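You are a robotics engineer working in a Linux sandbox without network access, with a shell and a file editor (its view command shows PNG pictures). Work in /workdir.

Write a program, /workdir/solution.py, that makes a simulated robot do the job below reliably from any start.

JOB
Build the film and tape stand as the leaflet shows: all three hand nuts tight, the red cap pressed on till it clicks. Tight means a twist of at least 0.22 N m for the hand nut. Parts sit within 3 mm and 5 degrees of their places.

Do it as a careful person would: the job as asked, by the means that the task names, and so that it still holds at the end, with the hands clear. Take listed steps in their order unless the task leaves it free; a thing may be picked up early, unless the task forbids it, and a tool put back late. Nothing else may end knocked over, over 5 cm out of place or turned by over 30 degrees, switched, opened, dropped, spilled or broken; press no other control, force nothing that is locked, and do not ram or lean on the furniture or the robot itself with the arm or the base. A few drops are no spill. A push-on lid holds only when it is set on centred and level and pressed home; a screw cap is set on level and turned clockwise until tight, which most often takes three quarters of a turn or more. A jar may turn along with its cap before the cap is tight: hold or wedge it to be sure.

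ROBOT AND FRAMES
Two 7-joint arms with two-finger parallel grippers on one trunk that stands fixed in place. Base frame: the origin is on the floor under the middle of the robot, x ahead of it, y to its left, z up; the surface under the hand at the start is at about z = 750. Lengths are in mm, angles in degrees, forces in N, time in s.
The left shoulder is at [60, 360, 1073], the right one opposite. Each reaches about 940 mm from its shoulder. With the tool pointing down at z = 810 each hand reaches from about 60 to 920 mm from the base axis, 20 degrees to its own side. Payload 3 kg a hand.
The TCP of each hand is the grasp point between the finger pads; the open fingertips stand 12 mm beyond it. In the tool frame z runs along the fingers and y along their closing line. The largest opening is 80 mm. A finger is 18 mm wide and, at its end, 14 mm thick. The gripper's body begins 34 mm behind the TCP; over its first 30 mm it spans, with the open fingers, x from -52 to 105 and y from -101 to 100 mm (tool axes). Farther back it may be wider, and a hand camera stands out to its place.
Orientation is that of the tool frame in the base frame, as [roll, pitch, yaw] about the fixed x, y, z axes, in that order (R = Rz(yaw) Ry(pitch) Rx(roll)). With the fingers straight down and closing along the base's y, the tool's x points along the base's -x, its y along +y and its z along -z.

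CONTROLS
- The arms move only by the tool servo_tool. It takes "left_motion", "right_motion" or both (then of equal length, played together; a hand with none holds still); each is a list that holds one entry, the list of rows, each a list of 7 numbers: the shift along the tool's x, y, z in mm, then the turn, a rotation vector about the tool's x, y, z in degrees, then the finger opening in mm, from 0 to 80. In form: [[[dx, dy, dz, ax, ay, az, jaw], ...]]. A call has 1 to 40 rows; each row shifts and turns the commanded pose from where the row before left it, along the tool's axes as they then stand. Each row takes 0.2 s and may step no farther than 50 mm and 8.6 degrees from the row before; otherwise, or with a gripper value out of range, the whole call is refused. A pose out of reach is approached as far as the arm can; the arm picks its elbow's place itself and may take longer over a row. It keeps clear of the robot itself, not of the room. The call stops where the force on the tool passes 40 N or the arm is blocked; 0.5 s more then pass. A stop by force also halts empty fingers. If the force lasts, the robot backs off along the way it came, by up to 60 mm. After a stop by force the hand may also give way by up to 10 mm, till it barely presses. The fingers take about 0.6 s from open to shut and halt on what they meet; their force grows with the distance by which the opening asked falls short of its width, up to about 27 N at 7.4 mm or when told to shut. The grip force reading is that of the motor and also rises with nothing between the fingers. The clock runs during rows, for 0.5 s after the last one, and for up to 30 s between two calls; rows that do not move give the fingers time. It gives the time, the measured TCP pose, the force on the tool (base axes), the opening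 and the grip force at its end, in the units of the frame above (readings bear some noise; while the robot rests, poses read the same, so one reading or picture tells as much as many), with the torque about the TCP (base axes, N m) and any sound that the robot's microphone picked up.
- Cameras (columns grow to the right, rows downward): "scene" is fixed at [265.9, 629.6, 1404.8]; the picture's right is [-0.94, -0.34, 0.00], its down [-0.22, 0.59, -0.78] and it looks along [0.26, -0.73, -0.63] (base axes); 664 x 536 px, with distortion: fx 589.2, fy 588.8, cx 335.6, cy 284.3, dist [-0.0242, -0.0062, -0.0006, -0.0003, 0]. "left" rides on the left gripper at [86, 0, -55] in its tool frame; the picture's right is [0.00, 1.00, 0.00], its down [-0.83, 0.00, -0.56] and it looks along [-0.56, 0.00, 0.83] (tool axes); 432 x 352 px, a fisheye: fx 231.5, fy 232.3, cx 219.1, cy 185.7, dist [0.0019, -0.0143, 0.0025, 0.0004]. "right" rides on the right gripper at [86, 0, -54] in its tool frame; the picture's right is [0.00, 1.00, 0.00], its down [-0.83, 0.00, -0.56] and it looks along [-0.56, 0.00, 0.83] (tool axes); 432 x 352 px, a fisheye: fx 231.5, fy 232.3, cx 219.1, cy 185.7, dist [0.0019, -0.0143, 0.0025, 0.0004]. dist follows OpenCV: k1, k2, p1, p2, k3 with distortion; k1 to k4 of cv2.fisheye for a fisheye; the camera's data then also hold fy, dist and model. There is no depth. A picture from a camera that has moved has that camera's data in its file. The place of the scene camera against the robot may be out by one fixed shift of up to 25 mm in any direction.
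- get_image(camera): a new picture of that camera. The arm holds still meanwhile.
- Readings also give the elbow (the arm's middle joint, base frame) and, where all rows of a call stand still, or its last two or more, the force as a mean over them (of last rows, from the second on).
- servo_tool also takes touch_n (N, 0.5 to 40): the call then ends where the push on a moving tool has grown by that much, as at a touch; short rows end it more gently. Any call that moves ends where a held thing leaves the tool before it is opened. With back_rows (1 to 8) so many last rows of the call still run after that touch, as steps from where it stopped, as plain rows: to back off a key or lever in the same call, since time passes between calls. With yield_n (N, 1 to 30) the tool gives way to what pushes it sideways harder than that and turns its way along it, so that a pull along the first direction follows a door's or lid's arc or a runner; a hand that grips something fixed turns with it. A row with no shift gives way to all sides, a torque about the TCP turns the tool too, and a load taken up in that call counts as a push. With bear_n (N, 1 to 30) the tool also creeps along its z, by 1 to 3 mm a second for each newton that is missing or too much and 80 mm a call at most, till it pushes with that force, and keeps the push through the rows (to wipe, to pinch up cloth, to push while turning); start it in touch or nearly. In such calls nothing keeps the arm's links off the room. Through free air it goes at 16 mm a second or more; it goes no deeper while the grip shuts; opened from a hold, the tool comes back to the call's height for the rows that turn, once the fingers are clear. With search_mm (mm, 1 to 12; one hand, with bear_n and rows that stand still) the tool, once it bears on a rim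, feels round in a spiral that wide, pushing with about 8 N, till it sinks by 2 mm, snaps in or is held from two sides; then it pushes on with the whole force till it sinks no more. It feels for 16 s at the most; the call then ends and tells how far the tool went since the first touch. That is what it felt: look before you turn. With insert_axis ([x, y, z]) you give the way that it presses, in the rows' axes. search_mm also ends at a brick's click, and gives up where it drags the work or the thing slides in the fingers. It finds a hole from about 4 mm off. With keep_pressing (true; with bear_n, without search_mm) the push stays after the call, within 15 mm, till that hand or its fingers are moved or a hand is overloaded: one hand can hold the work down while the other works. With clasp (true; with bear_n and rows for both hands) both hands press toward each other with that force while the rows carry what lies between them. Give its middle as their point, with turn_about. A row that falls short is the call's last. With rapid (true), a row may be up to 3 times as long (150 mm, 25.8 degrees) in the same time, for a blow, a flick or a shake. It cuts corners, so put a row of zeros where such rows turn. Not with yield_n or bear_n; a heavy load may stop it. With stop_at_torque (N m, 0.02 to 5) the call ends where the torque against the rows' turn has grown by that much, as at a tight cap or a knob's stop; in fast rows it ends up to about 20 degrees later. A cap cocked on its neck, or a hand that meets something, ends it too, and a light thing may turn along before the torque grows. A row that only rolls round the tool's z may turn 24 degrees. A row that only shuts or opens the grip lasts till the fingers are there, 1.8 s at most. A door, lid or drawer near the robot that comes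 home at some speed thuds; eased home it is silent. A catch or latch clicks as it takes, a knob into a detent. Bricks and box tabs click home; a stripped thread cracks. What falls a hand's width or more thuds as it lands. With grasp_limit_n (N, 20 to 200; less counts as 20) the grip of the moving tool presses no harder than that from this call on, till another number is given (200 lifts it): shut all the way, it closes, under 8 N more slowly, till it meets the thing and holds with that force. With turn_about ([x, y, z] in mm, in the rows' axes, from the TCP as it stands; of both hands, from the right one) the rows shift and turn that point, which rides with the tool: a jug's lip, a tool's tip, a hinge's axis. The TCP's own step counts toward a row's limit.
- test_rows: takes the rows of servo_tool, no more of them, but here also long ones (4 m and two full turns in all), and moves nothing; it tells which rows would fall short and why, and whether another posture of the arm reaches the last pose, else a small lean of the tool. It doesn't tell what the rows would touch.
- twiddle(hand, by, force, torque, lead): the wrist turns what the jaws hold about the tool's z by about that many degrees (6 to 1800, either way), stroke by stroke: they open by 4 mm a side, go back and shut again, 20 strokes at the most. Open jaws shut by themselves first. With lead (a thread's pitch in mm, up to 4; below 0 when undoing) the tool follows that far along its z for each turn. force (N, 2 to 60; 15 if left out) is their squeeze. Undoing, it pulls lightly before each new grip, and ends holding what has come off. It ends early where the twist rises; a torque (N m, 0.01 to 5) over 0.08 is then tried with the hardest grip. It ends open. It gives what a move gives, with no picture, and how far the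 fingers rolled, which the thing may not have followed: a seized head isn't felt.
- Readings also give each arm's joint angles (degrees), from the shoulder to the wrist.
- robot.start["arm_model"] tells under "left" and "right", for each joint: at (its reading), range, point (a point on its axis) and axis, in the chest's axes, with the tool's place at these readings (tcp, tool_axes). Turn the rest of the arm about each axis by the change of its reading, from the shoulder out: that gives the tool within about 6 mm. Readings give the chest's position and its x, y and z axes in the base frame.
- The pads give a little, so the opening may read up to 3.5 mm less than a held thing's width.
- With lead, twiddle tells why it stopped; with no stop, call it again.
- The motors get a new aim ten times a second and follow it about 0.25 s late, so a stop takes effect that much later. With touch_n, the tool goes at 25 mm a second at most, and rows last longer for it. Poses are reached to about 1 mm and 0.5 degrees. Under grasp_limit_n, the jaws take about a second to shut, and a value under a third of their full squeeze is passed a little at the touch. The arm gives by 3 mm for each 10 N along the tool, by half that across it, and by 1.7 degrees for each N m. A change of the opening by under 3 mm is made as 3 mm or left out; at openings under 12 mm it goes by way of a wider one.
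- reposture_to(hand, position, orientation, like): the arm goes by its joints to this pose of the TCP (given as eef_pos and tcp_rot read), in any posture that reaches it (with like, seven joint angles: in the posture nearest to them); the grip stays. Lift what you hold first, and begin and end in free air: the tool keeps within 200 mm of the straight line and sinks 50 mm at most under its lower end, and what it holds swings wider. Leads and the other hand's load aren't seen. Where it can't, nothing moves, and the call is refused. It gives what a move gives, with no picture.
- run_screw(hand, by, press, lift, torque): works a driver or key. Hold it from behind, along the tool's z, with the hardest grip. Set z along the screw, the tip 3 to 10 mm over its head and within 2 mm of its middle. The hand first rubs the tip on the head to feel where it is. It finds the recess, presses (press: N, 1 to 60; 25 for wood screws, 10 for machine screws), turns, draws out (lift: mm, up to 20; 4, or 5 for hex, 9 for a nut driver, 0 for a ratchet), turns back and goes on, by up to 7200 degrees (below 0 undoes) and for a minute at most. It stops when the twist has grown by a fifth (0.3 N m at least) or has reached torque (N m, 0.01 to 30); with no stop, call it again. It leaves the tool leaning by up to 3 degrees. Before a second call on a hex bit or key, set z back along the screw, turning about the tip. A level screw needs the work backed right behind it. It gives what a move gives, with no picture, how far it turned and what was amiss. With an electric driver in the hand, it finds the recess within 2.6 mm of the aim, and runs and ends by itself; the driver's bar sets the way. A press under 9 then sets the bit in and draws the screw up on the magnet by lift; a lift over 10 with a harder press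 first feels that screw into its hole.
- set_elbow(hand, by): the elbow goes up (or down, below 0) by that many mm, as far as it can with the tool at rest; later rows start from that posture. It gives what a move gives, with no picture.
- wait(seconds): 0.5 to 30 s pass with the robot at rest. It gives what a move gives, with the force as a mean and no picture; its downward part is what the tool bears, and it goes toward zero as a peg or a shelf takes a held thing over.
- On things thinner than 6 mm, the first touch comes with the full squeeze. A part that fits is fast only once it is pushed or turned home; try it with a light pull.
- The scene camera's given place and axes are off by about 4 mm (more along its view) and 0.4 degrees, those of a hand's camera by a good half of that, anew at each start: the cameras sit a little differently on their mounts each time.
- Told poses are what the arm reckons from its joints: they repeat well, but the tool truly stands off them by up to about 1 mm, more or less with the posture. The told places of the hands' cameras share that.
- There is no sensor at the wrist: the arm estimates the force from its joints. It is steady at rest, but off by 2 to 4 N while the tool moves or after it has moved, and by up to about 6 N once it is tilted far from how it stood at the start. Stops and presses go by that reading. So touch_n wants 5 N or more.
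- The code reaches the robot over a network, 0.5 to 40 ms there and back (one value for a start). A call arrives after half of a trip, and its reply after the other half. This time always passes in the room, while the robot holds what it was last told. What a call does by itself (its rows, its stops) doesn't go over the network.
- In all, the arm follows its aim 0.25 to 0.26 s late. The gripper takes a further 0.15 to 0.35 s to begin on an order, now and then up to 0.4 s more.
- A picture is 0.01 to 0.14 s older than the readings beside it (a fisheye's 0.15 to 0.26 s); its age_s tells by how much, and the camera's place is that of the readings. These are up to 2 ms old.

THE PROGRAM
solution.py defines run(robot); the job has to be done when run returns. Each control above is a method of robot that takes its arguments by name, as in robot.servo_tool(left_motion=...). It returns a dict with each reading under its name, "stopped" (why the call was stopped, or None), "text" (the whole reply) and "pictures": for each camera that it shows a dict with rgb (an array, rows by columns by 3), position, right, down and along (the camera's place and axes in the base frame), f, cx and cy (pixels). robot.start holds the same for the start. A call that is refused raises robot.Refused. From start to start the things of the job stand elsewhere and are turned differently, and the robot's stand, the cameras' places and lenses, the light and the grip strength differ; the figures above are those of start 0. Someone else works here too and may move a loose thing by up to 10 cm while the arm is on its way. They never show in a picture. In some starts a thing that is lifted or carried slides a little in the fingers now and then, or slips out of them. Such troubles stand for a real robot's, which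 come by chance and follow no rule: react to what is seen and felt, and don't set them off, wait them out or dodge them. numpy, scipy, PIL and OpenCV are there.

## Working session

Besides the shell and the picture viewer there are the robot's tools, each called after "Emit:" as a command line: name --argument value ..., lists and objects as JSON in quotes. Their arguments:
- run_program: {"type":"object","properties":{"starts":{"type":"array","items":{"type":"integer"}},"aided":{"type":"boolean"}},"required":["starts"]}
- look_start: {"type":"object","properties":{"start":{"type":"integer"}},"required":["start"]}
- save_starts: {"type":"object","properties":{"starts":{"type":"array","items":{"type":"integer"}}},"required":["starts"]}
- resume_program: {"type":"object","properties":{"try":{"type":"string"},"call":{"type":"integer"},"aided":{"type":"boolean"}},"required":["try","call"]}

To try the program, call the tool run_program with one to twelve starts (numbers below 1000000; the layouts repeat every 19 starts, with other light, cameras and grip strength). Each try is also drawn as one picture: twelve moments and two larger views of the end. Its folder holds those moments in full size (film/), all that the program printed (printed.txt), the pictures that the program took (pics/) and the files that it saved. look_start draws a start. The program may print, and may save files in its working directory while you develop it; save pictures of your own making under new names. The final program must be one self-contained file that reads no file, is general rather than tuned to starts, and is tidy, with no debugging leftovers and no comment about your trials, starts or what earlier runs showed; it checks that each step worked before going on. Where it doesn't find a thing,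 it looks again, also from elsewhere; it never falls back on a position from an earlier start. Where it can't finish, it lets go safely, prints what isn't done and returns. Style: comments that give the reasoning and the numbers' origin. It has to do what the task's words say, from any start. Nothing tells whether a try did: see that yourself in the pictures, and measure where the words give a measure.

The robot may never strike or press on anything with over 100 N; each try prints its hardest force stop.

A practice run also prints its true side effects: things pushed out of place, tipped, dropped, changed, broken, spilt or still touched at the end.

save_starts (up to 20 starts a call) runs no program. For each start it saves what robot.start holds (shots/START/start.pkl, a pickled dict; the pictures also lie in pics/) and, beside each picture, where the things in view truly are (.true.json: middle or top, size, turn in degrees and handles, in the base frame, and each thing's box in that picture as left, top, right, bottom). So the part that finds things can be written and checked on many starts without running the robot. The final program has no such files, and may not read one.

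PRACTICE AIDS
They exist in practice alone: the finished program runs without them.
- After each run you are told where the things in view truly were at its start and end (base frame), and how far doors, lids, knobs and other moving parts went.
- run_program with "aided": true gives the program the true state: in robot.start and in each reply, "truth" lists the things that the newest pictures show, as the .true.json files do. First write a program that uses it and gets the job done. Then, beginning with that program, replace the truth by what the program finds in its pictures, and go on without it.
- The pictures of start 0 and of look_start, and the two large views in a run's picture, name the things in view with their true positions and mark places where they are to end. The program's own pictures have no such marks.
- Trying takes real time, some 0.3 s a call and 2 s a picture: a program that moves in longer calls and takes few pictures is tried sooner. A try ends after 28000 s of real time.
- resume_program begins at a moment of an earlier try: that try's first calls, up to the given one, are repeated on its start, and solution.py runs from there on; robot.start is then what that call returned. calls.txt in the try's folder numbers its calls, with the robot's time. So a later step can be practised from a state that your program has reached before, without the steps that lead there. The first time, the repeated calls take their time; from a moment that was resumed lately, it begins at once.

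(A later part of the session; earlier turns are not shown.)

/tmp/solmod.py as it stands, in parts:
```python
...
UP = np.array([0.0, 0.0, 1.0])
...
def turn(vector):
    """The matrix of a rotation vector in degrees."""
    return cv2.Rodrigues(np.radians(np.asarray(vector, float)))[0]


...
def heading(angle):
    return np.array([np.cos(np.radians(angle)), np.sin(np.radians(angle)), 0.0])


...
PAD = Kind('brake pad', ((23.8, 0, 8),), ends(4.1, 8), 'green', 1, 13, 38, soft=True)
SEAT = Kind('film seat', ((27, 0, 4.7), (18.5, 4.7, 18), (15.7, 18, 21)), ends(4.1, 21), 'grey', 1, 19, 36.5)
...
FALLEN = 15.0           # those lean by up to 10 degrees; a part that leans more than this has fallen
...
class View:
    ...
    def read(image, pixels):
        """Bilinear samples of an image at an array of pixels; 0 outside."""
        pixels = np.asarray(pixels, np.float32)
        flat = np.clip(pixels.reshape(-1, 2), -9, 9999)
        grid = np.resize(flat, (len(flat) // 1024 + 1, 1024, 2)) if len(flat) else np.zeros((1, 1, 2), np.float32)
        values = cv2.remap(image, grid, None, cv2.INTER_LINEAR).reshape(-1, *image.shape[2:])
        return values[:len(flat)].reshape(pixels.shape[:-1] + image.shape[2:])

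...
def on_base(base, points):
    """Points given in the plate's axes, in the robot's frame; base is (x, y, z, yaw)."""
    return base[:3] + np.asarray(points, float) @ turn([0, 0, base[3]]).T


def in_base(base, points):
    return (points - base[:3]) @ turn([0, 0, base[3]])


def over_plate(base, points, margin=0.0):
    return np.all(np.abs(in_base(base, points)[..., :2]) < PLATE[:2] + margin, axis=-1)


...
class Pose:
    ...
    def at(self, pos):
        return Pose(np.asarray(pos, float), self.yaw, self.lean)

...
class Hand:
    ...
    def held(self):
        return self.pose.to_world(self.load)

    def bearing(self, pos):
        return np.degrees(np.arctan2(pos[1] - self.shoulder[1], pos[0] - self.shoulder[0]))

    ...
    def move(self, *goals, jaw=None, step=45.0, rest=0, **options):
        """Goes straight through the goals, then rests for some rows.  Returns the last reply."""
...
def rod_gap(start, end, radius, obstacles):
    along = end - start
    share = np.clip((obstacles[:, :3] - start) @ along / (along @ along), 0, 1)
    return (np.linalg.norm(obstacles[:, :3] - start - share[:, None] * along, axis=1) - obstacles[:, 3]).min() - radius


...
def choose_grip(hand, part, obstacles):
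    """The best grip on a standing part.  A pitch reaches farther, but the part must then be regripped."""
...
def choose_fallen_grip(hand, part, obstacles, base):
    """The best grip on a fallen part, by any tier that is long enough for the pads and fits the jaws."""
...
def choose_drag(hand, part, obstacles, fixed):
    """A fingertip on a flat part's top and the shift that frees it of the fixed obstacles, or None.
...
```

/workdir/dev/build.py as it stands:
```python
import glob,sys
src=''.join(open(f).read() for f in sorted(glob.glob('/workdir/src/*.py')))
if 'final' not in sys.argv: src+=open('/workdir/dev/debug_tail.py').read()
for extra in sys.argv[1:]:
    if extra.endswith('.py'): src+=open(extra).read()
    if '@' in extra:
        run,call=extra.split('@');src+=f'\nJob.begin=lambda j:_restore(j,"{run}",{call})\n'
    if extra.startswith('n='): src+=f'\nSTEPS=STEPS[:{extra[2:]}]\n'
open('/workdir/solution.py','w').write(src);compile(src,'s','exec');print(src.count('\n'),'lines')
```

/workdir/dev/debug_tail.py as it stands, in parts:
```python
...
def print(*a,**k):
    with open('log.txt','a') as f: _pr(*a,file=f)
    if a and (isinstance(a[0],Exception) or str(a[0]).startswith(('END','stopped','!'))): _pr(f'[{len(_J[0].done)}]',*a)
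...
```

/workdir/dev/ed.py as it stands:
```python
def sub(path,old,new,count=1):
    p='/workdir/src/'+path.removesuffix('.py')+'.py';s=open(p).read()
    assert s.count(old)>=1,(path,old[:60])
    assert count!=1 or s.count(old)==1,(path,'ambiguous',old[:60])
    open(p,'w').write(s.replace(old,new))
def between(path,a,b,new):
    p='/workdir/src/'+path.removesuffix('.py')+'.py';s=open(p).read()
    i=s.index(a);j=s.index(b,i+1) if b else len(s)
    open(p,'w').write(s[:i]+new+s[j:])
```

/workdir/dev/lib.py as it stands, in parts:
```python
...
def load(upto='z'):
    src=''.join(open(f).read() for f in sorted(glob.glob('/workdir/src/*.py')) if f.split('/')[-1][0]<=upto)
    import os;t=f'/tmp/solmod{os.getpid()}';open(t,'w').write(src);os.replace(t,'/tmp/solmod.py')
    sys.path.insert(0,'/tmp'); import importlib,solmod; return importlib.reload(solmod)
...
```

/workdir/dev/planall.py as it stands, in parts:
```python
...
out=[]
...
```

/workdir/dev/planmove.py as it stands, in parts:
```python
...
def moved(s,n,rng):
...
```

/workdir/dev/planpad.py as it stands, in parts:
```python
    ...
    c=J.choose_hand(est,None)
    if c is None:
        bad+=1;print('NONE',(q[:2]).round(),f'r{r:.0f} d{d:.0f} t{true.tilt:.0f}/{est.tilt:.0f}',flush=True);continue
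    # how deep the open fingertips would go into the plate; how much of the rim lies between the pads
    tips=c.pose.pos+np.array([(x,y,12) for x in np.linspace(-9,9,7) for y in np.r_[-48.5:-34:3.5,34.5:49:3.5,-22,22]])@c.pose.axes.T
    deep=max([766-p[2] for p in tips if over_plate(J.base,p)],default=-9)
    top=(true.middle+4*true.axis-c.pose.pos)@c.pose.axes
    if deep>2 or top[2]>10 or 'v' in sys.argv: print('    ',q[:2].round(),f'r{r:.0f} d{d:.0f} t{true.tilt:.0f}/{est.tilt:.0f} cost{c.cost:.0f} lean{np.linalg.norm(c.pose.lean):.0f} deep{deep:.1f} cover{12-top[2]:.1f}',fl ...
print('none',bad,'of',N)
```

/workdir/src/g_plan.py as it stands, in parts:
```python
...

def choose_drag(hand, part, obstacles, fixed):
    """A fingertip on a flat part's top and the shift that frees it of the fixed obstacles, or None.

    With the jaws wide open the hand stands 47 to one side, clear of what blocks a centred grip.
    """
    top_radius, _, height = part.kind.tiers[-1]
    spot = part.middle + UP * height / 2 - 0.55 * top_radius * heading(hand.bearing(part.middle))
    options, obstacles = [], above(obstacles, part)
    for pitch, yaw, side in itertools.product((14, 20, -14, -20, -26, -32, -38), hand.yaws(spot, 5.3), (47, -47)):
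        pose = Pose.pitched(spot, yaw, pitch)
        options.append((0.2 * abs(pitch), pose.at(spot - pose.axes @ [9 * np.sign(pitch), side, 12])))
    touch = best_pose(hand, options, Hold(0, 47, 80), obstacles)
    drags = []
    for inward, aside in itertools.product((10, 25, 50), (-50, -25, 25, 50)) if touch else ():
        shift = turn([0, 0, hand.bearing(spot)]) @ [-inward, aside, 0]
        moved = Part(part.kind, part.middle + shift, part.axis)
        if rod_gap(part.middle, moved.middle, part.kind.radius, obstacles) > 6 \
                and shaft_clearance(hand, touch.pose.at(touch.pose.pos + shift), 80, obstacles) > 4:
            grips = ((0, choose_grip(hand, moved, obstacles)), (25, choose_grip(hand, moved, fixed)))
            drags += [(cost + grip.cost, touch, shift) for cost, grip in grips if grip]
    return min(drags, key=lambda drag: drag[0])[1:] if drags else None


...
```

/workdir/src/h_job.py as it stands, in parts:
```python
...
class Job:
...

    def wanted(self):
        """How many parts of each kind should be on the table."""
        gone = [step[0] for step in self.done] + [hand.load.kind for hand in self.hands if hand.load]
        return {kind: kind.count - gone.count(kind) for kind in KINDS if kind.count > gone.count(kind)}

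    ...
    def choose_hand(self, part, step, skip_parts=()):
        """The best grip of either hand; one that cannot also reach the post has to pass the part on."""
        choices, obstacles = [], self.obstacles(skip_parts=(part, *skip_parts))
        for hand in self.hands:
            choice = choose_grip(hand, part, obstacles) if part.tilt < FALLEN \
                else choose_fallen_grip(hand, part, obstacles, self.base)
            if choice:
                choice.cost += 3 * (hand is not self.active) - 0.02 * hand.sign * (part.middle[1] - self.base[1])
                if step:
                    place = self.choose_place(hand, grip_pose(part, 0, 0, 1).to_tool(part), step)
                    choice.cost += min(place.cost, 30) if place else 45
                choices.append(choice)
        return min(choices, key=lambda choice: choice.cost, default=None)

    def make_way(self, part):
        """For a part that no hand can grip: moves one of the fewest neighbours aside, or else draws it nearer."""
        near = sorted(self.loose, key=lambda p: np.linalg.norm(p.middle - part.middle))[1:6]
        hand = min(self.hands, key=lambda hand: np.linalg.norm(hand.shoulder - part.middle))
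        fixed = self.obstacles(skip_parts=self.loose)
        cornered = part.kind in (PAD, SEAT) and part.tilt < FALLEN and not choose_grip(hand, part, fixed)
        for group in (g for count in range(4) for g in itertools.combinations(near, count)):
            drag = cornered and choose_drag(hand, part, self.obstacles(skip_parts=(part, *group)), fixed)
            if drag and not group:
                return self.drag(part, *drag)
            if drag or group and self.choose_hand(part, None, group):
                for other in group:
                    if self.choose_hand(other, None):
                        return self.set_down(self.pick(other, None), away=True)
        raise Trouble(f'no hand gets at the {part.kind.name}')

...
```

```bash
cd /workdir && cat > /tmp/e2.py <<'EOF'
from ed import *
sub('h_job','''    def wanted(self):''','''    def around(self, part, skip_parts=()):
        """The obstacles to a grip along this part's axis.  The plate is none right where the foot rests on it."""
        obstacles = self.obstacles(skip_parts=(part, *skip_parts))
        if not over_plate(self.base, part.middle, part.kind.tiers[0][0] - 3):
            return obstacles
        return obstacles[(obstacles[:, 2] > self.base[2] + 1) | (np.linalg.norm(obstacles[:, :3] - part.foot, axis=1) > 60)]

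    def wanted(self):''')
sub('h_job','''        choices, obstacles = [], self.obstacles(skip_parts=(part, *skip_parts))
        for hand in self.hands:
            choice = choose_grip(hand, part, obstacles) if part.tilt < FALLEN \\
                else choose_fallen_grip(hand, part, obstacles, self.base)
''','''        choices = []
        for hand in self.hands:
            choice = choose_grip(hand, part, self.around(part, skip_parts)) if self.stands(part) \\
                else choose_fallen_grip(hand, part, self.obstacles(skip_parts=(part, *skip_parts)), self.base)
''')
sub('h_job','''    def wanted(self):''','''    def stands(self, part):
        """Whether the part rests on its foot; the pad leans by up to 25 degrees on the plate's edge."""
        return part.tilt < (30 if part.kind is PAD and over_plate(self.base, part.middle, PAD.radius) else FALLEN)

    def wanted(self):''')
sub('h_job','''        fixed = self.obstacles(skip_parts=self.loose)
        cornered = part.kind in (PAD, SEAT) and part.tilt < FALLEN and not choose_grip(hand, part, fixed)
        for group in (g for count in range(4) for g in itertools.combinations(near, count)):
            drag = cornered and choose_drag(hand, part, self.obstacles(skip_parts=(part, *group)), fixed)
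''','''        fixed = self.around(part, self.loose)
        cornered = part.kind in (PAD, SEAT) and self.stands(part) and not choose_grip(hand, part, fixed)
        for group in (g for count in range(4) for g in itertools.combinations(near, count)):
            drags = (choose_drag(hand, part, way, self.around(part, group), fixed) for way in (180, 90, 270, 0))
            drag = cornered and next(filter(None, drags), None)
''')
sub('h_job','or else draws it nearer."""','or else draws it out."""')
sub('g_plan','''def choose_drag(hand, part, obstacles, fixed):
    """A fingertip on a flat part's top and the shift that frees it of the fixed obstacles, or None.

    With the jaws wide open the hand stands 47 to one side, clear of what blocks a centred grip.
    """
    top_radius, _, height = part.kind.tiers[-1]
    spot = part.middle + UP * height / 2 - 0.55 * top_radius * heading(hand.bearing(part.middle))
''','''def choose_drag(hand, part, way, obstacles, fixed):
    """A fingertip on a flat part's top and the shift that frees it of the fixed obstacles, or None.

    The shift goes roughly this way, in degrees from the arm's bearing.  With the jaws wide open
    the hand stands 47 to one side, clear of what blocks a centred grip.
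    """
    top_radius, _, height = part.kind.tiers[-1]
    forward = turn([0, 0, hand.bearing(part.middle) + way])
    spot = part.middle + part.frame @ (UP * height / 2 + 0.55 * top_radius * forward[:, 0])
''')
sub('g_plan','''    for inward, aside in itertools.product((10, 25, 50), (-50, -25, 25, 50)) if touch else ():
        shift = turn([0, 0, hand.bearing(spot)]) @ [-inward, aside, 0]
''','''    for ahead, aside in itertools.product((10, 25, 50), (-50, -25, 25, 50)) if touch else ():
        shift = forward @ [ahead, aside, 0]
''')
EOF
dev/py /tmp/e2.py && python3 - <<'EOF'
p='/workdir/dev/planpad.py';s=open(p).read()
s=s.replace("""    if c is None:
""","""    if c is None:
        try:
            out.clear();J.make_way(est);c2=J.choose_hand(est,None)
            print('  way',q[:2].round(),f'r{r:.0f} d{d:.0f} t{true.tilt:.0f}/{est.tilt:.0f}',out,'->',in_base(J.base,est.middle)[:2].round(),c2 and round(c2.cost),f'{time.time()-t0:.0f}s',flush=True)
            if c2: continue
        except Trouble as t: pass
""")
open(p,'w').write(s)
EOF
time dev/py -u dev/planpad.py 1 80
```

```text
NONE [  16. -159.] r31 d0 t0/1
     [ 47. -61.] r75 d0 t0/4 cost57 lean16 deep2.7 cover5.5
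  way [ 13. -83.] r45 d0 t0/1 ['DRAG [49. 13.  0.] cost34 y64 p32'] -> [ 62. -70.] 16 4s
  way [ 25. -93.] r36 d0 t0/1 ['DRAG [41. 30.  0.] cost30 y65 p26'] -> [ 67. -64.] 10 2s
  way [ -26. -138.] r42 d0 t0/1 ['DRAG [-31. -63.   0.] cost37 y74 p14'] -> [ -57. -201.] -3 4s
NONE [ -15. -102.] r39 d0 t0/2
NONE [ -14. -103.] r38 d0 t0/4
NONE [ -21. -120.] r36 d0 t0/2
     [  81. -142.] r67 d21 t13/7 cost32 lean7 deep4.4 cover8.8
     [  65. -109.] r53 d5 t21/14 cost14 lean14 deep2.5 cover9.7
  way [  5. -82.] r47 d0 t0/2 ['DRAG [46. 21.  0.] cost37 y58 p32'] -> [ 52. -61.] 29 4s
  way [ -13. -157.] r41 d0 t0/2 ['DRAG [-38. -60.   0.] cost17 y84 p14'] -> [ -51. -216.] 2 3s
NONE [-11. -94.] r42 d0 t0/3
     [ 31. -54.] r76 d0 t0/4 cost84 lean23 deep2.3 cover5.6
     [  34. -185.] r60 d13 t16/11 cost19 lean11 deep2.1 cover9.5
  way [ -21. -141.] r38 d0 t0/2 ['DRAG [-27. -66.   0.] cost20 y67 p14'] -> [ -47. -207.] -4 4s
  way [  7. -36.] r93 d0 t0/3 ['DRAG [43. 28.  0.] cost23 y-23 p38'] -> [50. -7.] 16 2s
  way [  4. -47.] r82 d0 t0/1 ['DRAG [-64.  29.   0.] cost20 y65 p14'] -> [-60. -17.] 35 2s
  way [  0. -91.] r40 d0 t0/3 ['CLEAR cone:r(-2,y39,p0,s130)', 'down[-212. -120.]'] -> [  0. -90.] None 8s
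NONE [  0. -91.] r40 d0 t0/3
NONE [  30. -156.] r32 d0 t0/3
  way [  33. -158.] r35 d0 t0/2 ['DRAG [  6. -51.   0.] cost16 y-44 p26'] -> [  39. -209.] 7 3s
NONE [ -24. -111.] r43 d0 t0/3
  way [  85. -136.] r71 d25 t0/1 ['CLEAR cone:r(-4,y4,p0,s119)', 'down[-212. -280.]'] -> [  84. -137.] 75 3s
     [ -53. -129.] r68 d0 t0/4 cost72 lean9 deep3.0 cover6.2
NONE [  22. -100.] r29 d0 t0/2
Still running in the background as job /tmp/bash_jobs.1000/c1d7f6367efc (pid 16133).
```

```bash
cd /workdir; cat /tmp/bash_jobs.1000/c1d7f6367efc/stdout | tail -12; cat /tmp/bash_jobs.1000/c1d7f6367efc/rc; cat /tmp/bash_jobs.1000/c1d7f6367efc/stderr; pgrep -af planpad; diff -r /tmp/src_055 src | grep -c '^[<>]'
```

```text
  way [  4. -47.] r82 d0 t0/1 ['DRAG [-64.  29.   0.] cost20 y65 p14'] -> [-60. -17.] 35 2s
  way [  0. -91.] r40 d0 t0/3 ['CLEAR cone:r(-2,y39,p0,s130)', 'down[-212. -120.]'] -> [  0. -90.] None 8s
NONE [  0. -91.] r40 d0 t0/3
NONE [  30. -156.] r32 d0 t0/3
  way [  33. -158.] r35 d0 t0/2 ['DRAG [  6. -51.   0.] cost16 y-44 p26'] -> [  39. -209.] 7 3s
NONE [ -24. -111.] r43 d0 t0/3
  way [  85. -136.] r71 d25 t0/1 ['CLEAR cone:r(-4,y4,p0,s119)', 'down[-212. -280.]'] -> [  84. -137.] 75 3s
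     [ -53. -129.] r68 d0 t0/4 cost72 lean9 deep3.0 cover6.2
NONE [  22. -100.] r29 d0 t0/2
NONE [ -21. -134.] r37 d0 t0/1
NONE [ -18. -114.] r36 d0 t0/2
none 11 of 80
0

real	10m56.702s
user	10m49.714s
sys	0m0.182s
61
```

```bash
cd /workdir && cat > /tmp/e3.py <<'EOF'
from ed import *
sub('g_plan','rod_gap(part.middle, moved.middle, part.kind.radius, obstacles) > 6','rod_gap(part.middle + 0.3 * shift, moved.middle, part.kind.radius, obstacles) > 6')
EOF
dev/py /tmp/e3.py; cat > /tmp/x10.py <<'EOF'

_centre=Job.centre_pad
def _drop(j,hand):
    Job.centre_pad=_centre
    spots=[(20,-85),(-24,-142),(16,-162),(10,-176),(66,-120),(-12,-160)]
    k=int(round((j.base[1]+139)/50)+round((j.base[0]-523)/50)*5)
    q=spots[{0:0,1:1,2:2,3:3,6:4,7:5}.get(k,k%6)];print('DROP at',q)
    shift=on_base(j.base,[*q,0])-hand.held.foot;shift[2]=0
    hand.move(hand.aim.at(hand.aim.pos+shift),step=10,rest=2)
    return True
Job.centre_pad=_drop
EOF
python3 dev/build.py /tmp/x10.py n=1; python3 - <<'EOF'
import json,glob
for s in range(19):
    for f in glob.glob(f'/workdir/shots/{s}/pics/*.true.json'):
        j=json.load(open(f));j=j if isinstance(j,list) else j.get('things',j)
        g=[t for t in j if t['name']=='film guide']
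        if g:
            g=g[0]['centre'];print(s,round((g[1]+300+139)/50)+round((g[0]-190-523)/50)*5,end='; ');break
EOF
```

```text
2139 lines
0 0; 1 7; 2 13; 3 6; 4 2; 5 0; 6 4; 7 13; 8 12; 9 1; 10 2; 11 2; 12 6; 13 6; 14 2; 15 6; 16 7; 17 0; 18 2; 
```

```bash
cd /workdir && sed -i 's/{0:0,1:1,2:2,3:3,6:4,7:5}/{0:0,1:1,2:2,4:3,6:4,7:5}/' /tmp/x10.py && python3 dev/build.py /tmp/x10.py n=1
```

```text
2139 lines
```

Emit:
run_program --starts '[57,85,80,82,117,58]' --aided true

```text
start 57: the program ran to its end; ended at 355 s after 166 calls; force stops 0; side effects: none; picture: runs/057_start57/film.png
truly, at the start (base frame, mm): tape hub middle [494.0, 114.0, 782.0], turned 17.0 degrees; clear tape roll middle [643.0, 255.0, 780.0], turned -136.0 degrees; cover disc middle [513.0, -385.0, 765.0], turned -90.0 degrees; tape hub middle [468.0, 262.0, 782.0], turned 77.0 degrees; red tape roll middle [668.0, 96.0, 780.0], turned -90.0 degrees; cover disc middle [513.0, -509.0, 765.0], turned -90.0 degrees; brake pad middle [826.0, -410.0, 754.0], turned 131.0 degrees; film seat middle [809.0, -505.0, 760.0], turned 152.0 degrees; black film roll middle [665.0, -583.0, 804.0], turned -39.0 degrees; film cone middle [623.0, -358.0, 772.0], turned -90.0 degrees; brass spacer middle [696.0, -146.0, 763.0], turned 25.0 degrees; film guide middle [713.0, -440.0, 806.0], turned -90.0 degrees; pin cap middle [644.0, -158.0, 764.0], turned -131.0 degrees; hand nut middle [633.0, 5.0, 764.0], turned -90.0 degrees; hand nut middle [661.0, -236.0, 764.0], turned 102.0 degrees; hand nut middle [706.0, -50.0, 764.0], turned 162.0 degrees
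truly, at the end (base frame, mm): tape hub middle [494.0, 114.0, 782.0], turned 17.0 degrees; clear tape roll middle [643.0, 255.0, 780.0], turned -136.0 degrees; cover disc middle [513.0, -385.0, 765.0], turned -90.0 degrees; tape hub middle [468.0, 262.0, 782.0], turned 77.0 degrees; red tape roll middle [668.0, 96.0, 780.0], turned -90.0 degrees; cover disc middle [513.0, -509.0, 765.0], turned -90.0 degrees; brake pad middle [538.0, -268.0, 770.0], turned -127.0 degrees; film seat middle [809.0, -505.0, 760.0], turned 152.0 degrees; black film roll middle [666.0, -583.0, 804.0], turned -39.0 degrees; film cone middle [623.0, -358.0, 772.0], turned -90.0 degrees; brass spacer middle [696.0, -146.0, 763.0], turned 25.0 degrees; film guide middle [713.0, -440.0, 806.0], turned -90.0 degrees; pin cap middle [644.0, -158.0, 764.0], turned -131.0 degrees; hand nut middle [633.0, 5.0, 764.0], turned -90.0 degrees; hand nut middle [675.0, -228.0, 764.0], turned 101.0 degrees; hand nut middle [706.0, -50.0, 764.0], turned 162.0 degrees
[1] END t 355.0 calls 166 pics 61 cpu 53 elbow [410.  84.]

start 85: the program ran to its end; ended at 449 s after 218 calls; force stops 0; side effects: none; picture: runs/057_start85/film.png
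truly, at the start (base frame, mm): tape hub middle [523.0, 150.0, 782.0], turned -90.0 degrees; clear tape roll middle [723.0, 293.0, 780.0], turned 40.0 degrees; cover disc middle [513.0, -335.0, 765.0], turned -90.0 degrees; tape hub middle [489.0, 328.0, 782.0], turned 45.0 degrees; red tape roll middle [668.0, 146.0, 780.0], turned -90.0 degrees; cover disc middle [513.0, -459.0, 765.0], turned -90.0 degrees; brake pad middle [710.0, -315.0, 760.0], turned -90.0 degrees; film seat middle [813.0, -439.0, 760.0], turned -156.0 degrees; black film roll middle [652.0, -500.0, 806.0], turned 13.0 degrees; film cone middle [703.0, -93.0, 772.0], turned 159.0 degrees; brass spacer middle [703.0, -196.0, 763.0], turned -94.0 degrees; film guide middle [713.0, -390.0, 806.0], turned -90.0 degrees; pin cap middle [643.0, -85.0, 764.0], turned -103.0 degrees; hand nut middle [637.0, 34.0, 764.0], turned 61.0 degrees; hand nut middle [694.0, 7.0, 764.0], turned 71.0 degrees; hand nut middle [623.0, -230.0, 764.0], turned 19.0 degrees
truly, at the end (base frame, mm): tape hub middle [523.0, 150.0, 782.0], turned -90.0 degrees; clear tape roll middle [723.0, 293.0, 780.0], turned 40.0 degrees; cover disc middle [513.0, -335.0, 765.0], turned -90.0 degrees; tape hub middle [489.0, 328.0, 782.0], turned 45.0 degrees; red tape roll middle [668.0, 146.0, 780.0], turned -90.0 degrees; cover disc middle [513.0, -459.0, 765.0], turned -90.0 degrees; brake pad middle [536.0, -218.0, 770.0], turned -20.0 degrees; film seat middle [813.0, -439.0, 760.0], turned -156.0 degrees; black film roll middle [652.0, -500.0, 806.0], turned 13.0 degrees; film cone middle [703.0, -93.0, 772.0], turned 159.0 degrees; brass spacer middle [703.0, -196.0, 763.0], turned -94.0 degrees; film guide middle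 [713.0, -390.0, 806.0], turned -90.0 degrees; pin cap middle [643.0, -85.0, 764.0], turned -103.0 degrees; hand nut middle [637.0, 34.0, 764.0], turned 61.0 degrees; hand nut middle [694.0, 7.0, 764.0], turned 71.0 degrees; hand nut middle [623.0, -230.0, 764.0], turned 19.0 degrees
[0] the brake pad is no longer where it was
[1] END t 448.7 calls 218 pics 86 cpu 70 elbow [367. 119.]

start 80: the program ran to its end; ended at 330 s after 167 calls; force stops 0; side effects: none; picture: runs/057_start80/film.png
truly, at the start (base frame, mm): tape hub middle [523.0, 200.0, 782.0], turned -90.0 degrees; clear tape roll middle [721.0, 335.0, 780.0], turned -21.0 degrees; cover disc middle [513.0, -285.0, 765.0], turned -90.0 degrees; tape hub middle [454.0, 400.0, 781.0], turned 78.0 degrees; red tape roll middle [685.0, 194.0, 780.0], turned -171.0 degrees; cover disc middle [513.0, -409.0, 765.0], turned -90.0 degrees; brake pad middle [653.0, -339.0, 760.0], turned 17.0 degrees; film seat middle [737.0, -412.0, 766.0], turned -9.0 degrees; black film roll middle [612.0, -463.0, 806.0], turned 62.0 degrees; film cone middle [623.0, -258.0, 772.0], turned -90.0 degrees; brass spacer middle [661.0, -11.0, 763.0], turned -103.0 degrees; film guide middle [713.0, -340.0, 806.0], turned -90.0 degrees; pin cap middle [718.0, -150.0, 764.0], turned -40.0 degrees; hand nut middle [709.0, -16.0, 764.0], turned 133.0 degrees; hand nut middle [714.0, -83.0, 764.0], turned 127.0 degrees; hand nut middle [630.0, -162.0, 764.0], turned -107.0 degrees
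truly, at the end (base frame, mm): tape hub middle [523.0, 200.0, 782.0], turned -90.0 degrees; clear tape roll middle [721.0, 335.0, 780.0], turned -21.0 degrees; cover disc middle [513.0, -285.0, 765.0], turned -90.0 degrees; tape hub middle [454.0, 400.0, 781.0], turned 78.0 degrees; red tape roll middle [685.0, 194.0, 780.0], turned -171.0 degrees; cover disc middle [513.0, -409.0, 765.0], turned -90.0 degrees; brake pad middle [537.0, -169.0, 770.0], turned 81.0 degrees; film seat middle [737.0, -412.0, 766.0], turned -9.0 degrees; black film roll middle [612.0, -463.0, 806.0], turned 62.0 degrees; film cone middle [623.0, -258.0, 772.0], turned -90.0 degrees; brass spacer middle [661.0, -11.0, 763.0], turned -103.0 degrees; film guide middle [713.0, -340.0, 806.0], turned -90.0 degrees; pin cap middle [718.0, -150.0, 764.0], turned -40.0 degrees; hand nut middle [709.0, -16.0, 764.0], turned 133.0 degrees; hand nut middle [714.0, -83.0, 764.0], turned 127.0 degrees; hand nut middle [630.0, -162.0, 764.0], turned -107.0 degrees
[1] END t 330.4 calls 167 pics 63 cpu 46 elbow [342.  87.]

start 82: the program ran to its end; ended at 299 s after 151 calls; force stops 0; side effects: none; picture: runs/057_start82/film.png
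truly, at the start (base frame, mm): tape hub middle [476.0, 307.0, 782.0], turned -26.0 degrees; clear tape roll middle [652.0, 454.0, 780.0], turned -76.0 degrees; cover disc middle [502.0, -181.0, 765.0], turned -177.0 degrees; tape hub middle [502.0, 464.0, 782.0], turned -60.0 degrees; red tape roll middle [656.0, 302.0, 780.0], turned 15.0 degrees; cover disc middle [513.0, -309.0, 765.0], turned -90.0 degrees; brake pad middle [811.0, -283.0, 754.0], turned -175.0 degrees; film seat middle [614.0, -249.0, 766.0], turned -175.0 degrees; black film roll middle [626.0, -354.0, 806.0], turned -114.0 degrees; film cone middle [623.0, -158.0, 772.0], turned -90.0 degrees; brass spacer middle [629.0, 1.0, 763.0], turned 56.0 degrees; film guide middle [713.0, -240.0, 806.0], turned -90.0 degrees; pin cap middle [621.0, 168.0, 764.0], turned -19.0 degrees; hand nut middle [690.0, 136.0, 764.0], turned 33.0 degrees; hand nut middle [672.0, 66.0, 764.0], turned 172.0 degrees; hand nut middle [717.0, -22.0, 764.0], turned 159.0 degrees
truly, at the end (base frame, mm): tape hub middle [476.0, 307.0, 782.0], turned -26.0 degrees; clear tape roll middle [652.0, 454.0, 780.0], turned -76.0 degrees; cover disc middle [509.0, -178.0, 765.0], turned -180.0 degrees; tape hub middle [502.0, 464.0, 782.0], turned -60.0 degrees; red tape roll middle [656.0, 302.0, 780.0], turned 15.0 degrees; cover disc middle [513.0, -309.0, 765.0], turned -90.0 degrees; brake pad middle [537.0, -68.0, 770.0], turned 171.0 degrees; film seat middle [614.0, -249.0, 766.0], turned -175.0 degrees; black film roll middle [626.0, -354.0, 806.0], turned -114.0 degrees; film cone middle [623.0, -158.0, 772.0], turned -90.0 degrees; brass spacer middle [629.0, 1.0, 763.0], turned 56.0 degrees; film guide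 middle [713.0, -240.0, 806.0], turned -90.0 degrees; pin cap middle [621.0, 168.0, 764.0], turned -19.0 degrees; hand nut middle [690.0, 136.0, 764.0], turned 33.0 degrees; hand nut middle [672.0, 66.0, 764.0], turned 172.0 degrees; hand nut middle [717.0, -22.0, 764.0], turned 159.0 degrees
[1] END t 298.6 calls 151 pics 57 cpu 37 elbow [265.  70.]

start 117: the program ran to its end; ended at 887 s after 434 calls; force stops 0; side effects: none; picture: runs/057_start117/film.png
truly, at the start (base frame, mm): tape hub middle [573.0, 150.0, 782.0], turned -90.0 degrees; clear tape roll middle [806.0, 303.0, 779.0], turned -5.0 degrees; cover disc middle [563.0, -335.0, 765.0], turned -90.0 degrees; tape hub middle [535.0, 324.0, 782.0], turned -49.0 degrees; red tape roll middle [713.0, 162.0, 780.0], turned 159.0 degrees; cover disc middle [563.0, -459.0, 765.0], turned -90.0 degrees; brake pad middle [872.0, -444.0, 754.0], turned -107.0 degrees; film seat middle [686.0, -429.0, 766.0], turned 170.0 degrees; black film roll middle [706.0, -517.0, 806.0], turned 15.0 degrees; film cone middle [684.0, -303.0, 772.0], turned -173.0 degrees; brass spacer middle [692.0, -154.0, 763.0], turned -29.0 degrees; film guide middle [763.0, -390.0, 806.0], turned -90.0 degrees; pin cap middle [756.0, 0.0, 764.0], turned -162.0 degrees; hand nut middle [686.0, -18.0, 764.0], turned 45.0 degrees; hand nut middle [674.0, 45.0, 764.0], turned 179.0 degrees; hand nut middle [724.0, -101.0, 764.0], turned 28.0 degrees
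truly, at the end (base frame, mm): tape hub middle [573.0, 150.0, 782.0], turned -90.0 degrees; clear tape roll middle [806.0, 303.0, 779.0], turned -5.0 degrees; cover disc middle [563.0, -335.0, 765.0], turned -90.0 degrees; tape hub middle [535.0, 324.0, 782.0], turned -49.0 degrees; red tape roll middle [713.0, 162.0, 780.0], turned 159.0 degrees; cover disc middle [563.0, -459.0, 765.0], turned -90.0 degrees; brake pad middle [640.0, -210.0, 768.0], turned 31.0 degrees; film seat middle [686.0, -429.0, 766.0], turned 170.0 degrees; black film roll middle [706.0, -517.0, 806.0], turned 15.0 degrees; film cone middle [684.0, -303.0, 772.0], turned -173.0 degrees; brass spacer middle [692.0, -154.0, 763.0], turned -29.0 degrees; film guide middle [763.0, -390.0, 806.0], turned -90.0 degrees; pin cap middle [756.0, 0.0, 764.0], turned -162.0 degrees; hand nut middle [686.0, -18.0, 764.0], turned 45.0 degrees; hand nut middle [674.0, 45.0, 764.0], turned 179.0 degrees; hand nut middle [724.0, -101.0, 764.0], turned 28.0 degrees
[0] the fingers met something on the way to the brake pad
[0] the fingers met something on the way to the brake pad
[0] the fingers met something on the way to the brake pad
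[0] the fingers met something on the way to the brake pad
[0] the fingers met something on the way to the brake pad
[0] the fingers met something on the way to the brake pad
[0] stopped, as the brake pad is not home on its post; not done:
[0] END t 887.1 calls 434 pics 178 cpu 129 elbow [316. 117.]

start 58: the program ran to its end; ended at 420 s after 209 calls; force stops 0; side effects: none; picture: runs/057_start58/film.png
truly, at the start (base frame, mm): tape hub middle [493.0, 206.0, 782.0], turned -170.0 degrees; clear tape roll middle [730.0, 335.0, 780.0], turned -88.0 degrees; cover disc middle [468.0, -286.0, 763.0], turned -68.0 degrees; tape hub middle [491.0, 345.0, 782.0], turned -58.0 degrees; red tape roll middle [718.0, 196.0, 780.0], turned -90.0 degrees; cover disc middle [563.0, -409.0, 765.0], turned -90.0 degrees; brake pad middle [760.0, -265.0, 760.0], turned -90.0 degrees; film seat middle [880.0, -357.0, 760.0], turned 73.0 degrees; black film roll middle [665.0, -454.0, 806.0], turned -159.0 degrees; film cone middle [703.0, -175.0, 772.0], turned 89.0 degrees; brass spacer middle [675.0, 57.0, 763.0], turned 80.0 degrees; film guide middle [763.0, -340.0, 806.0], turned -90.0 degrees; pin cap middle [755.0, -140.0, 764.0], turned 13.0 degrees; hand nut middle [733.0, 76.0, 764.0], turned 76.0 degrees; hand nut middle [692.0, -45.0, 764.0], turned 80.0 degrees; hand nut middle [687.0, -102.0, 764.0], turned 133.0 degrees
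truly, at the end (base frame, mm): tape hub middle [493.0, 206.0, 782.0], turned -170.0 degrees; clear tape roll middle [730.0, 335.0, 780.0], turned -88.0 degrees; cover disc middle [468.0, -286.0, 763.0], turned -68.0 degrees; tape hub middle [491.0, 345.0, 782.0], turned -58.0 degrees; red tape roll middle [718.0, 196.0, 780.0], turned -90.0 degrees; cover disc middle [563.0, -409.0, 765.0], turned -90.0 degrees; brake pad middle [587.0, -168.0, 770.0], turned -37.0 degrees; film seat middle [880.0, -357.0, 760.0], turned 73.0 degrees; black film roll middle [665.0, -454.0, 806.0], turned -159.0 degrees; film cone middle [703.0, -175.0, 772.0], turned 89.0 degrees; brass spacer middle [675.0, 57.0, 763.0], turned 80.0 degrees; film guide middle [763.0, -340.0, 806.0], turned -90.0 degrees; pin cap middle [755.0, -140.0, 764.0], turned 13.0 degrees; hand nut middle [733.0, 76.0, 764.0], turned 76.0 degrees; hand nut middle [692.0, -45.0, 764.0], turned 80.0 degrees; hand nut middle [687.0, -102.0, 764.0], turned 133.0 degrees
[0] the brake pad is no longer where it was
[1] END t 420.0 calls 209 pics 82 cpu 65 elbow [301. 106.]
```

```bash
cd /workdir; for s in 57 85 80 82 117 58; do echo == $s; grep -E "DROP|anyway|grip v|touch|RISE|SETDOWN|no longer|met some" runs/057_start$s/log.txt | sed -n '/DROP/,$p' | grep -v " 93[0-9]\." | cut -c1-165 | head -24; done
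```

```text
== 57
DROP at (20, -85)
RISE None
  anyway v[28, 34, 36, 31] [ 550. -219.  764.] -> brake pad m=[ 543.4 -224.5  771.1] ax=[ 1.2 -0.2] r=1.14 t1 e116
  anyway v[44, 45, 46, 47, 48] [ 543.4 -224.5  771.1] -> brake pad m=[ 543.9 -224.2  768.9] ax=[-0.6 -0.4] r=1.13 t1 e213
  anyway v[49, 50, 51, 52, 53] [705.6 -50.5 765.7] -> hand nut m=[706.7 -48.9 764.3] ax=[-0. -0.] r=1.18 t0 e338
    r t=280 c132 touch [ 584.1 -229.8  788.9] y72 F[ 1.9 -0.7  0.9] w79.9 g0.0 ose now lies on the row's line, as far along as the tool got 
  grip v56 right brake pad m=[ 576.9 -192.8  769.3] ax=[-0. -0.] r=1.13 tcp=[ 576.9 -192.8  778.3] yaw=190 lean=[ 0. -0.] w38 spare=252
    r t=301 c140 touch [ 576.8 -192.   778.7] y190 F[0.1 0.3 2.3] w68.8 g0.1  
RISE -0.3
== 85
DROP at (-24, -142)
RISE None
  anyway v[25, 31, 28, 27] [ 500. -234.  786.] -> brake pad m=[ 499.4 -232.5  769.8] ax=[ 0.  -0.1] r=1.17 t0 e130
  anyway v[41, 42, 43, 44, 45] [ 499.4 -232.5  769.8] -> brake pad m=[ 499.8 -232.4  769.3] ax=[-0.3 -0.1] r=1.11 t0 e210
  anyway v[46, 47, 48, 49, 50] [642.9 -85.4 764.4] -> pin cap m=[643.9 -84.4 763.6] ax=[-0. -0.] r=1.11 t0 e191
    r t=247 c118 touch [ 462.8 -266.8  788.6] y-63 F[-1.3  0.1  5.8] w79.8 g0.1 ose now lies on the row's line, as far along as the tool got 
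the brake pad is no longer where it was
RISE None
  anyway v[56, 62, 58, 57] [ 490.  -259.3  756. ] -> brake pad m=[ 485.9 -258.4  768.7] ax=[-1.4  0.8] r=1.19 t2 e146
  anyway v[72, 73, 74, 75, 76] [ 485.9 -258.4  768.7] -> brake pad m=[ 486.3 -258.5  769.5] ax=[-0.4  0.4] r=1.15 t1 e270
  grip v78 right brake pad m=[ 486.1 -258.6  769.4] ax=[-0.  0.] r=1.15 tcp=[ 486.1 -258.6  780.3] yaw=90 lean=[14.  -0.1] w38 spare=362
    r t=385 c184 touch [ 486.4 -258.6  780.3] y90 F[0.8 2.5 0.2] w69.8 g0.0  
    r t=400 c191 touch [314.7 -89.2 765.8] y153 F[-2.2  0.8 -1.5] w37.7 g18.0  
SETDOWN brake pad m=[315.1 -87.9 754. ] ax=[0.2 0.2] r=0.00
  grip v81 right brake pad m=[316.1 -88.7 753.7] ax=[-0.  0.] r=0.00 tcp=[316.1 -88.7 762.7] yaw=155 lean=[-0. -0.] w38 spare=413
    r t=408 c197 touch [316.1 -88.6 763.4] y155 F[ 0.6  1.3 -0.7] w68.8 g0.0  
RISE 1.4
== 80
DROP at (16, -162)
RISE None
  anyway v[29, 35, 36, 30] [ 550.  -204.4  756. ] -> brake pad m=[ 537.9 -204.   769.3] ax=[-0.8  1.8] r=1.14 t2 e143
  anyway v[45, 46, 47, 48, 49] [ 537.9 -204.   769.3] -> brake pad m=[ 538.3 -203.5  768.9] ax=[-0.8 -0.9] r=1.13 t1 e216
  anyway v[50, 51, 52, 53, 54] [661.8 -10.9 762.9] -> brass spacer m=[660.4 -10.6 763. ] ax=[-0. -0.] r=1.15 t0 e222
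  grip v55 right brake pad m=[ 538.1 -203.6  770.4] ax=[-0.  0.] r=1.13 tcp=[ 538.1 -203.6  782.4] yaw=-43 lean=[22.  23.2] w38 spare=228
    r t=275 c135 touch [ 539.6 -203.9  782.8] y-43 F[ 1.3 -0.7  4.7] w69.4 g0.0  
    r t=291 c142 touch [315.6 -39.7 766.7] y11 F[ 1.1 -0.6  3.9] w38.5 g14.1  
SETDOWN brake pad m=[314.7 -40.  754. ] ax=[-0.2 -0. ] r=0.00
  grip v58 right brake pad m=[314.7 -39.  754. ] ax=[ 0. -0.] r=0.00 tcp=[314.7 -39.  763. ] yaw=11 lean=[ 0. -0.] w38 spare=378
    r t=300 c148 touch [315.5 -40.1 763.5] y11 F[ 0.  -0.1  0.9] w69.5 g0.0  
RISE -1.9
== 82
DROP at (10, -176)
RISE None
  anyway v[41, 42, 43, 44, 45] [ 530.4 -116.7  766.7] -> brake pad m=[ 531.1 -116.   768.1] ax=[  0.5 -19.8] r=1.14 t20 e242
  grip v49 right brake pad m=[ 531.6 -116.   768. ] ax=[  0.5 -20.7] r=1.14 tcp=[ 531.7 -119.6  777.4] yaw=114 lean=[13.9 -2.7] w38 spare=290
    r t=228 c113 touch [ 531.8 -119.9  778.6] y113 F[1.6 0.4 4.4] w68.7 g0.0  
    r t=242 c120 touch [312.5  60.4 764.8] y123 F[1.5 0.9 1.4] w37.7 g15.2  
SETDOWN brake pad m=[313.7  61.8 754. ] ax=[ 0.1 -0.1] r=0.00
  grip v52 right brake pad m=[311.6  63.8 753.8] ax=[0. 0.] r=0.00 tcp=[311.6  63.8 762.8] yaw=125 lean=[ 0. -0.] w38 spare=298
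    r t=250 c126 touch [311.8  63.3 762.9] y125 F[-0.1  0.6  1.6] w68.7 g0.0  
RISE -1.9
== 117
DROP at (66, -120)
RISE None
  anyway v[44, 45, 46, 47, 48] [ 639.6 -211.5  764. ] -> brake pad m=[ 640.5 -211.9  766.7] ax=[17.3  4.4] r=1.13 t18 e163
  grip v49 right brake pad m=[ 640.8 -210.7  767.1] ax=[17.8  0.2] r=1.13 tcp=[ 643.6 -210.6  775.7] yaw=59 lean=[-0.2 18.1] w38 spare=130
    r t=240 c122 touch [ 645.  -211.4  782.2] y59 F[-0.3  1.2  0.7] w69.0 g0.0 ose now lies on the row's line, as far along as the tool got 
the fingers met something on the way to the brake pad
RISE None
  anyway v[69, 70, 71, 72, 73] [ 639.5 -211.3  763.4] -> brake pad m=[ 640.2 -211.5  766.6] ax=[19.   2.5] r=1.16 t20 e154
  grip v74 right brake pad m=[ 640.3 -210.9  766.7] ax=[17.8  0.1] r=1.16 tcp=[ 643.1 -210.8  775.2] yaw=59 lean=[-0.2 18.1] w38 spare=131
    r t=370 c183 touch [ 642.9 -209.8  782.5] y59 F[0.2 2.1 1. ] w68.9 g0.1 ose now lies on the row's line, as far along as the tool got 
the fingers met something on the way to the brake pad
RISE None
  anyway v[94, 95, 96, 97, 98] [ 639.6 -211.1  762.9] -> brake pad m=[ 640.2 -211.7  766.9] ax=[17.8  4.3] r=1.15 t19 e158
  grip v99 right brake pad m=[ 640.6 -210.9  766.9] ax=[18.5  0.3] r=1.15 tcp=[ 643.5 -210.8  775.4] yaw=59 lean=[-0.3 18.8] w38 spare=127
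    r t=495 c244 touch [ 642.6 -211.1  782.9] y59 F[-1.3  2.1  1.5] w69.0 g0.0 ose now lies on the row's line, as far along as the tool got 
the fingers met something on the way to the brake pad
RISE None
  anyway v[119, 120, 121, 122, 123] [ 639.6 -211.   761.8] -> brake pad m=[ 640.3 -211.5  767. ] ax=[19.  -1.2] r=1.14 t19 e160
  grip v124 right brake pad m=[ 640.7 -211.   766.8] ax=[18.7  0.3] r=1.14 tcp=[ 643.6 -210.9  775.3] yaw=59 lean=[-0.3 19.1] w38 spare=126
    r t=618 c304 touch [ 643.4 -211.7  783. ] y58 F[-0.7  0.2  1.7] w69.0 g0.1 ose now lies on the row's line, as far along as the tool got 
the fingers met something on the way to the brake pad
RISE None
  anyway v[144, 145, 146, 147, 148] [ 639.4 -211.7  762.5] -> brake pad m=[ 640.2 -211.5  766.8] ax=[19.   0.7] r=1.14 t19 e154
  grip v149 right brake pad m=[ 640.5 -211.1  766.8] ax=[18.6  0.5] r=1.14 tcp=[ 643.4 -211.   775.3] yaw=59 lean=[-0.5 19. ] w38 spare=127
== 58
DROP at (-12, -160)
RISE None
  anyway v[26, 32, 27, 28] [ 560.  -204.6  786. ] -> brake pad m=[ 562.2 -200.4  769. ] ax=[-0.4  0.5] r=1.14 t1 e131
  anyway v[42, 43, 44, 45, 46] [ 562.2 -200.4  769. ] -> brake pad m=[ 562.  -200.6  768.9] ax=[-1.1  0.3] r=1.13 t1 e246
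    r t=219 c111 touch [ 504.1 -194.4  787.7] y83 F[0.  0.6 2.2] w80.1 g0.0 ose now lies on the row's line, as far along as the tool got 
the brake pad is no longer where it was
RISE None
  anyway v[53, 59, 54, 55] [ 560.  -209.9  786. ] -> brake pad m=[ 560.8 -207.2  769.5] ax=[0.4 0.3] r=1.15 t1 e143
  anyway v[69, 70, 71, 72, 73] [ 560.8 -207.2  769.5] -> brake pad m=[ 560.7 -207.1  769.1] ax=[-0.2 -0.2] r=1.11 t0 e245
  grip v74 right brake pad m=[ 560.3 -207.3  769.7] ax=[-0.  0.] r=1.11 tcp=[ 560.3 -207.3  781.1] yaw=114 lean=[18.2  8.3] w38 spare=258
    r t=357 c175 touch [ 559.5 -207.6  781.1] y114 F[-1.4  1.8 -0.1] w68.6 g0.0  
    r t=370 c182 touch [364.  -38.6 765.4] y152 F[-2.3  1.   1.5] w36.8 g18.0  
SETDOWN brake pad m=[363.9 -38.8 754.1] ax=[0.3 0.2] r=0.00
  grip v77 right brake pad m=[364.8 -38.7 753.7] ax=[-0.  0.] r=0.00 tcp=[364.8 -38.7 762.7] yaw=155 lean=[ 0. -0.] w38 spare=346
    r t=378 c188 touch [363.8 -38.7 762.6] y155 F[-0.1  0.1  1.4] w68.9 g0.0  
RISE 1.0
```

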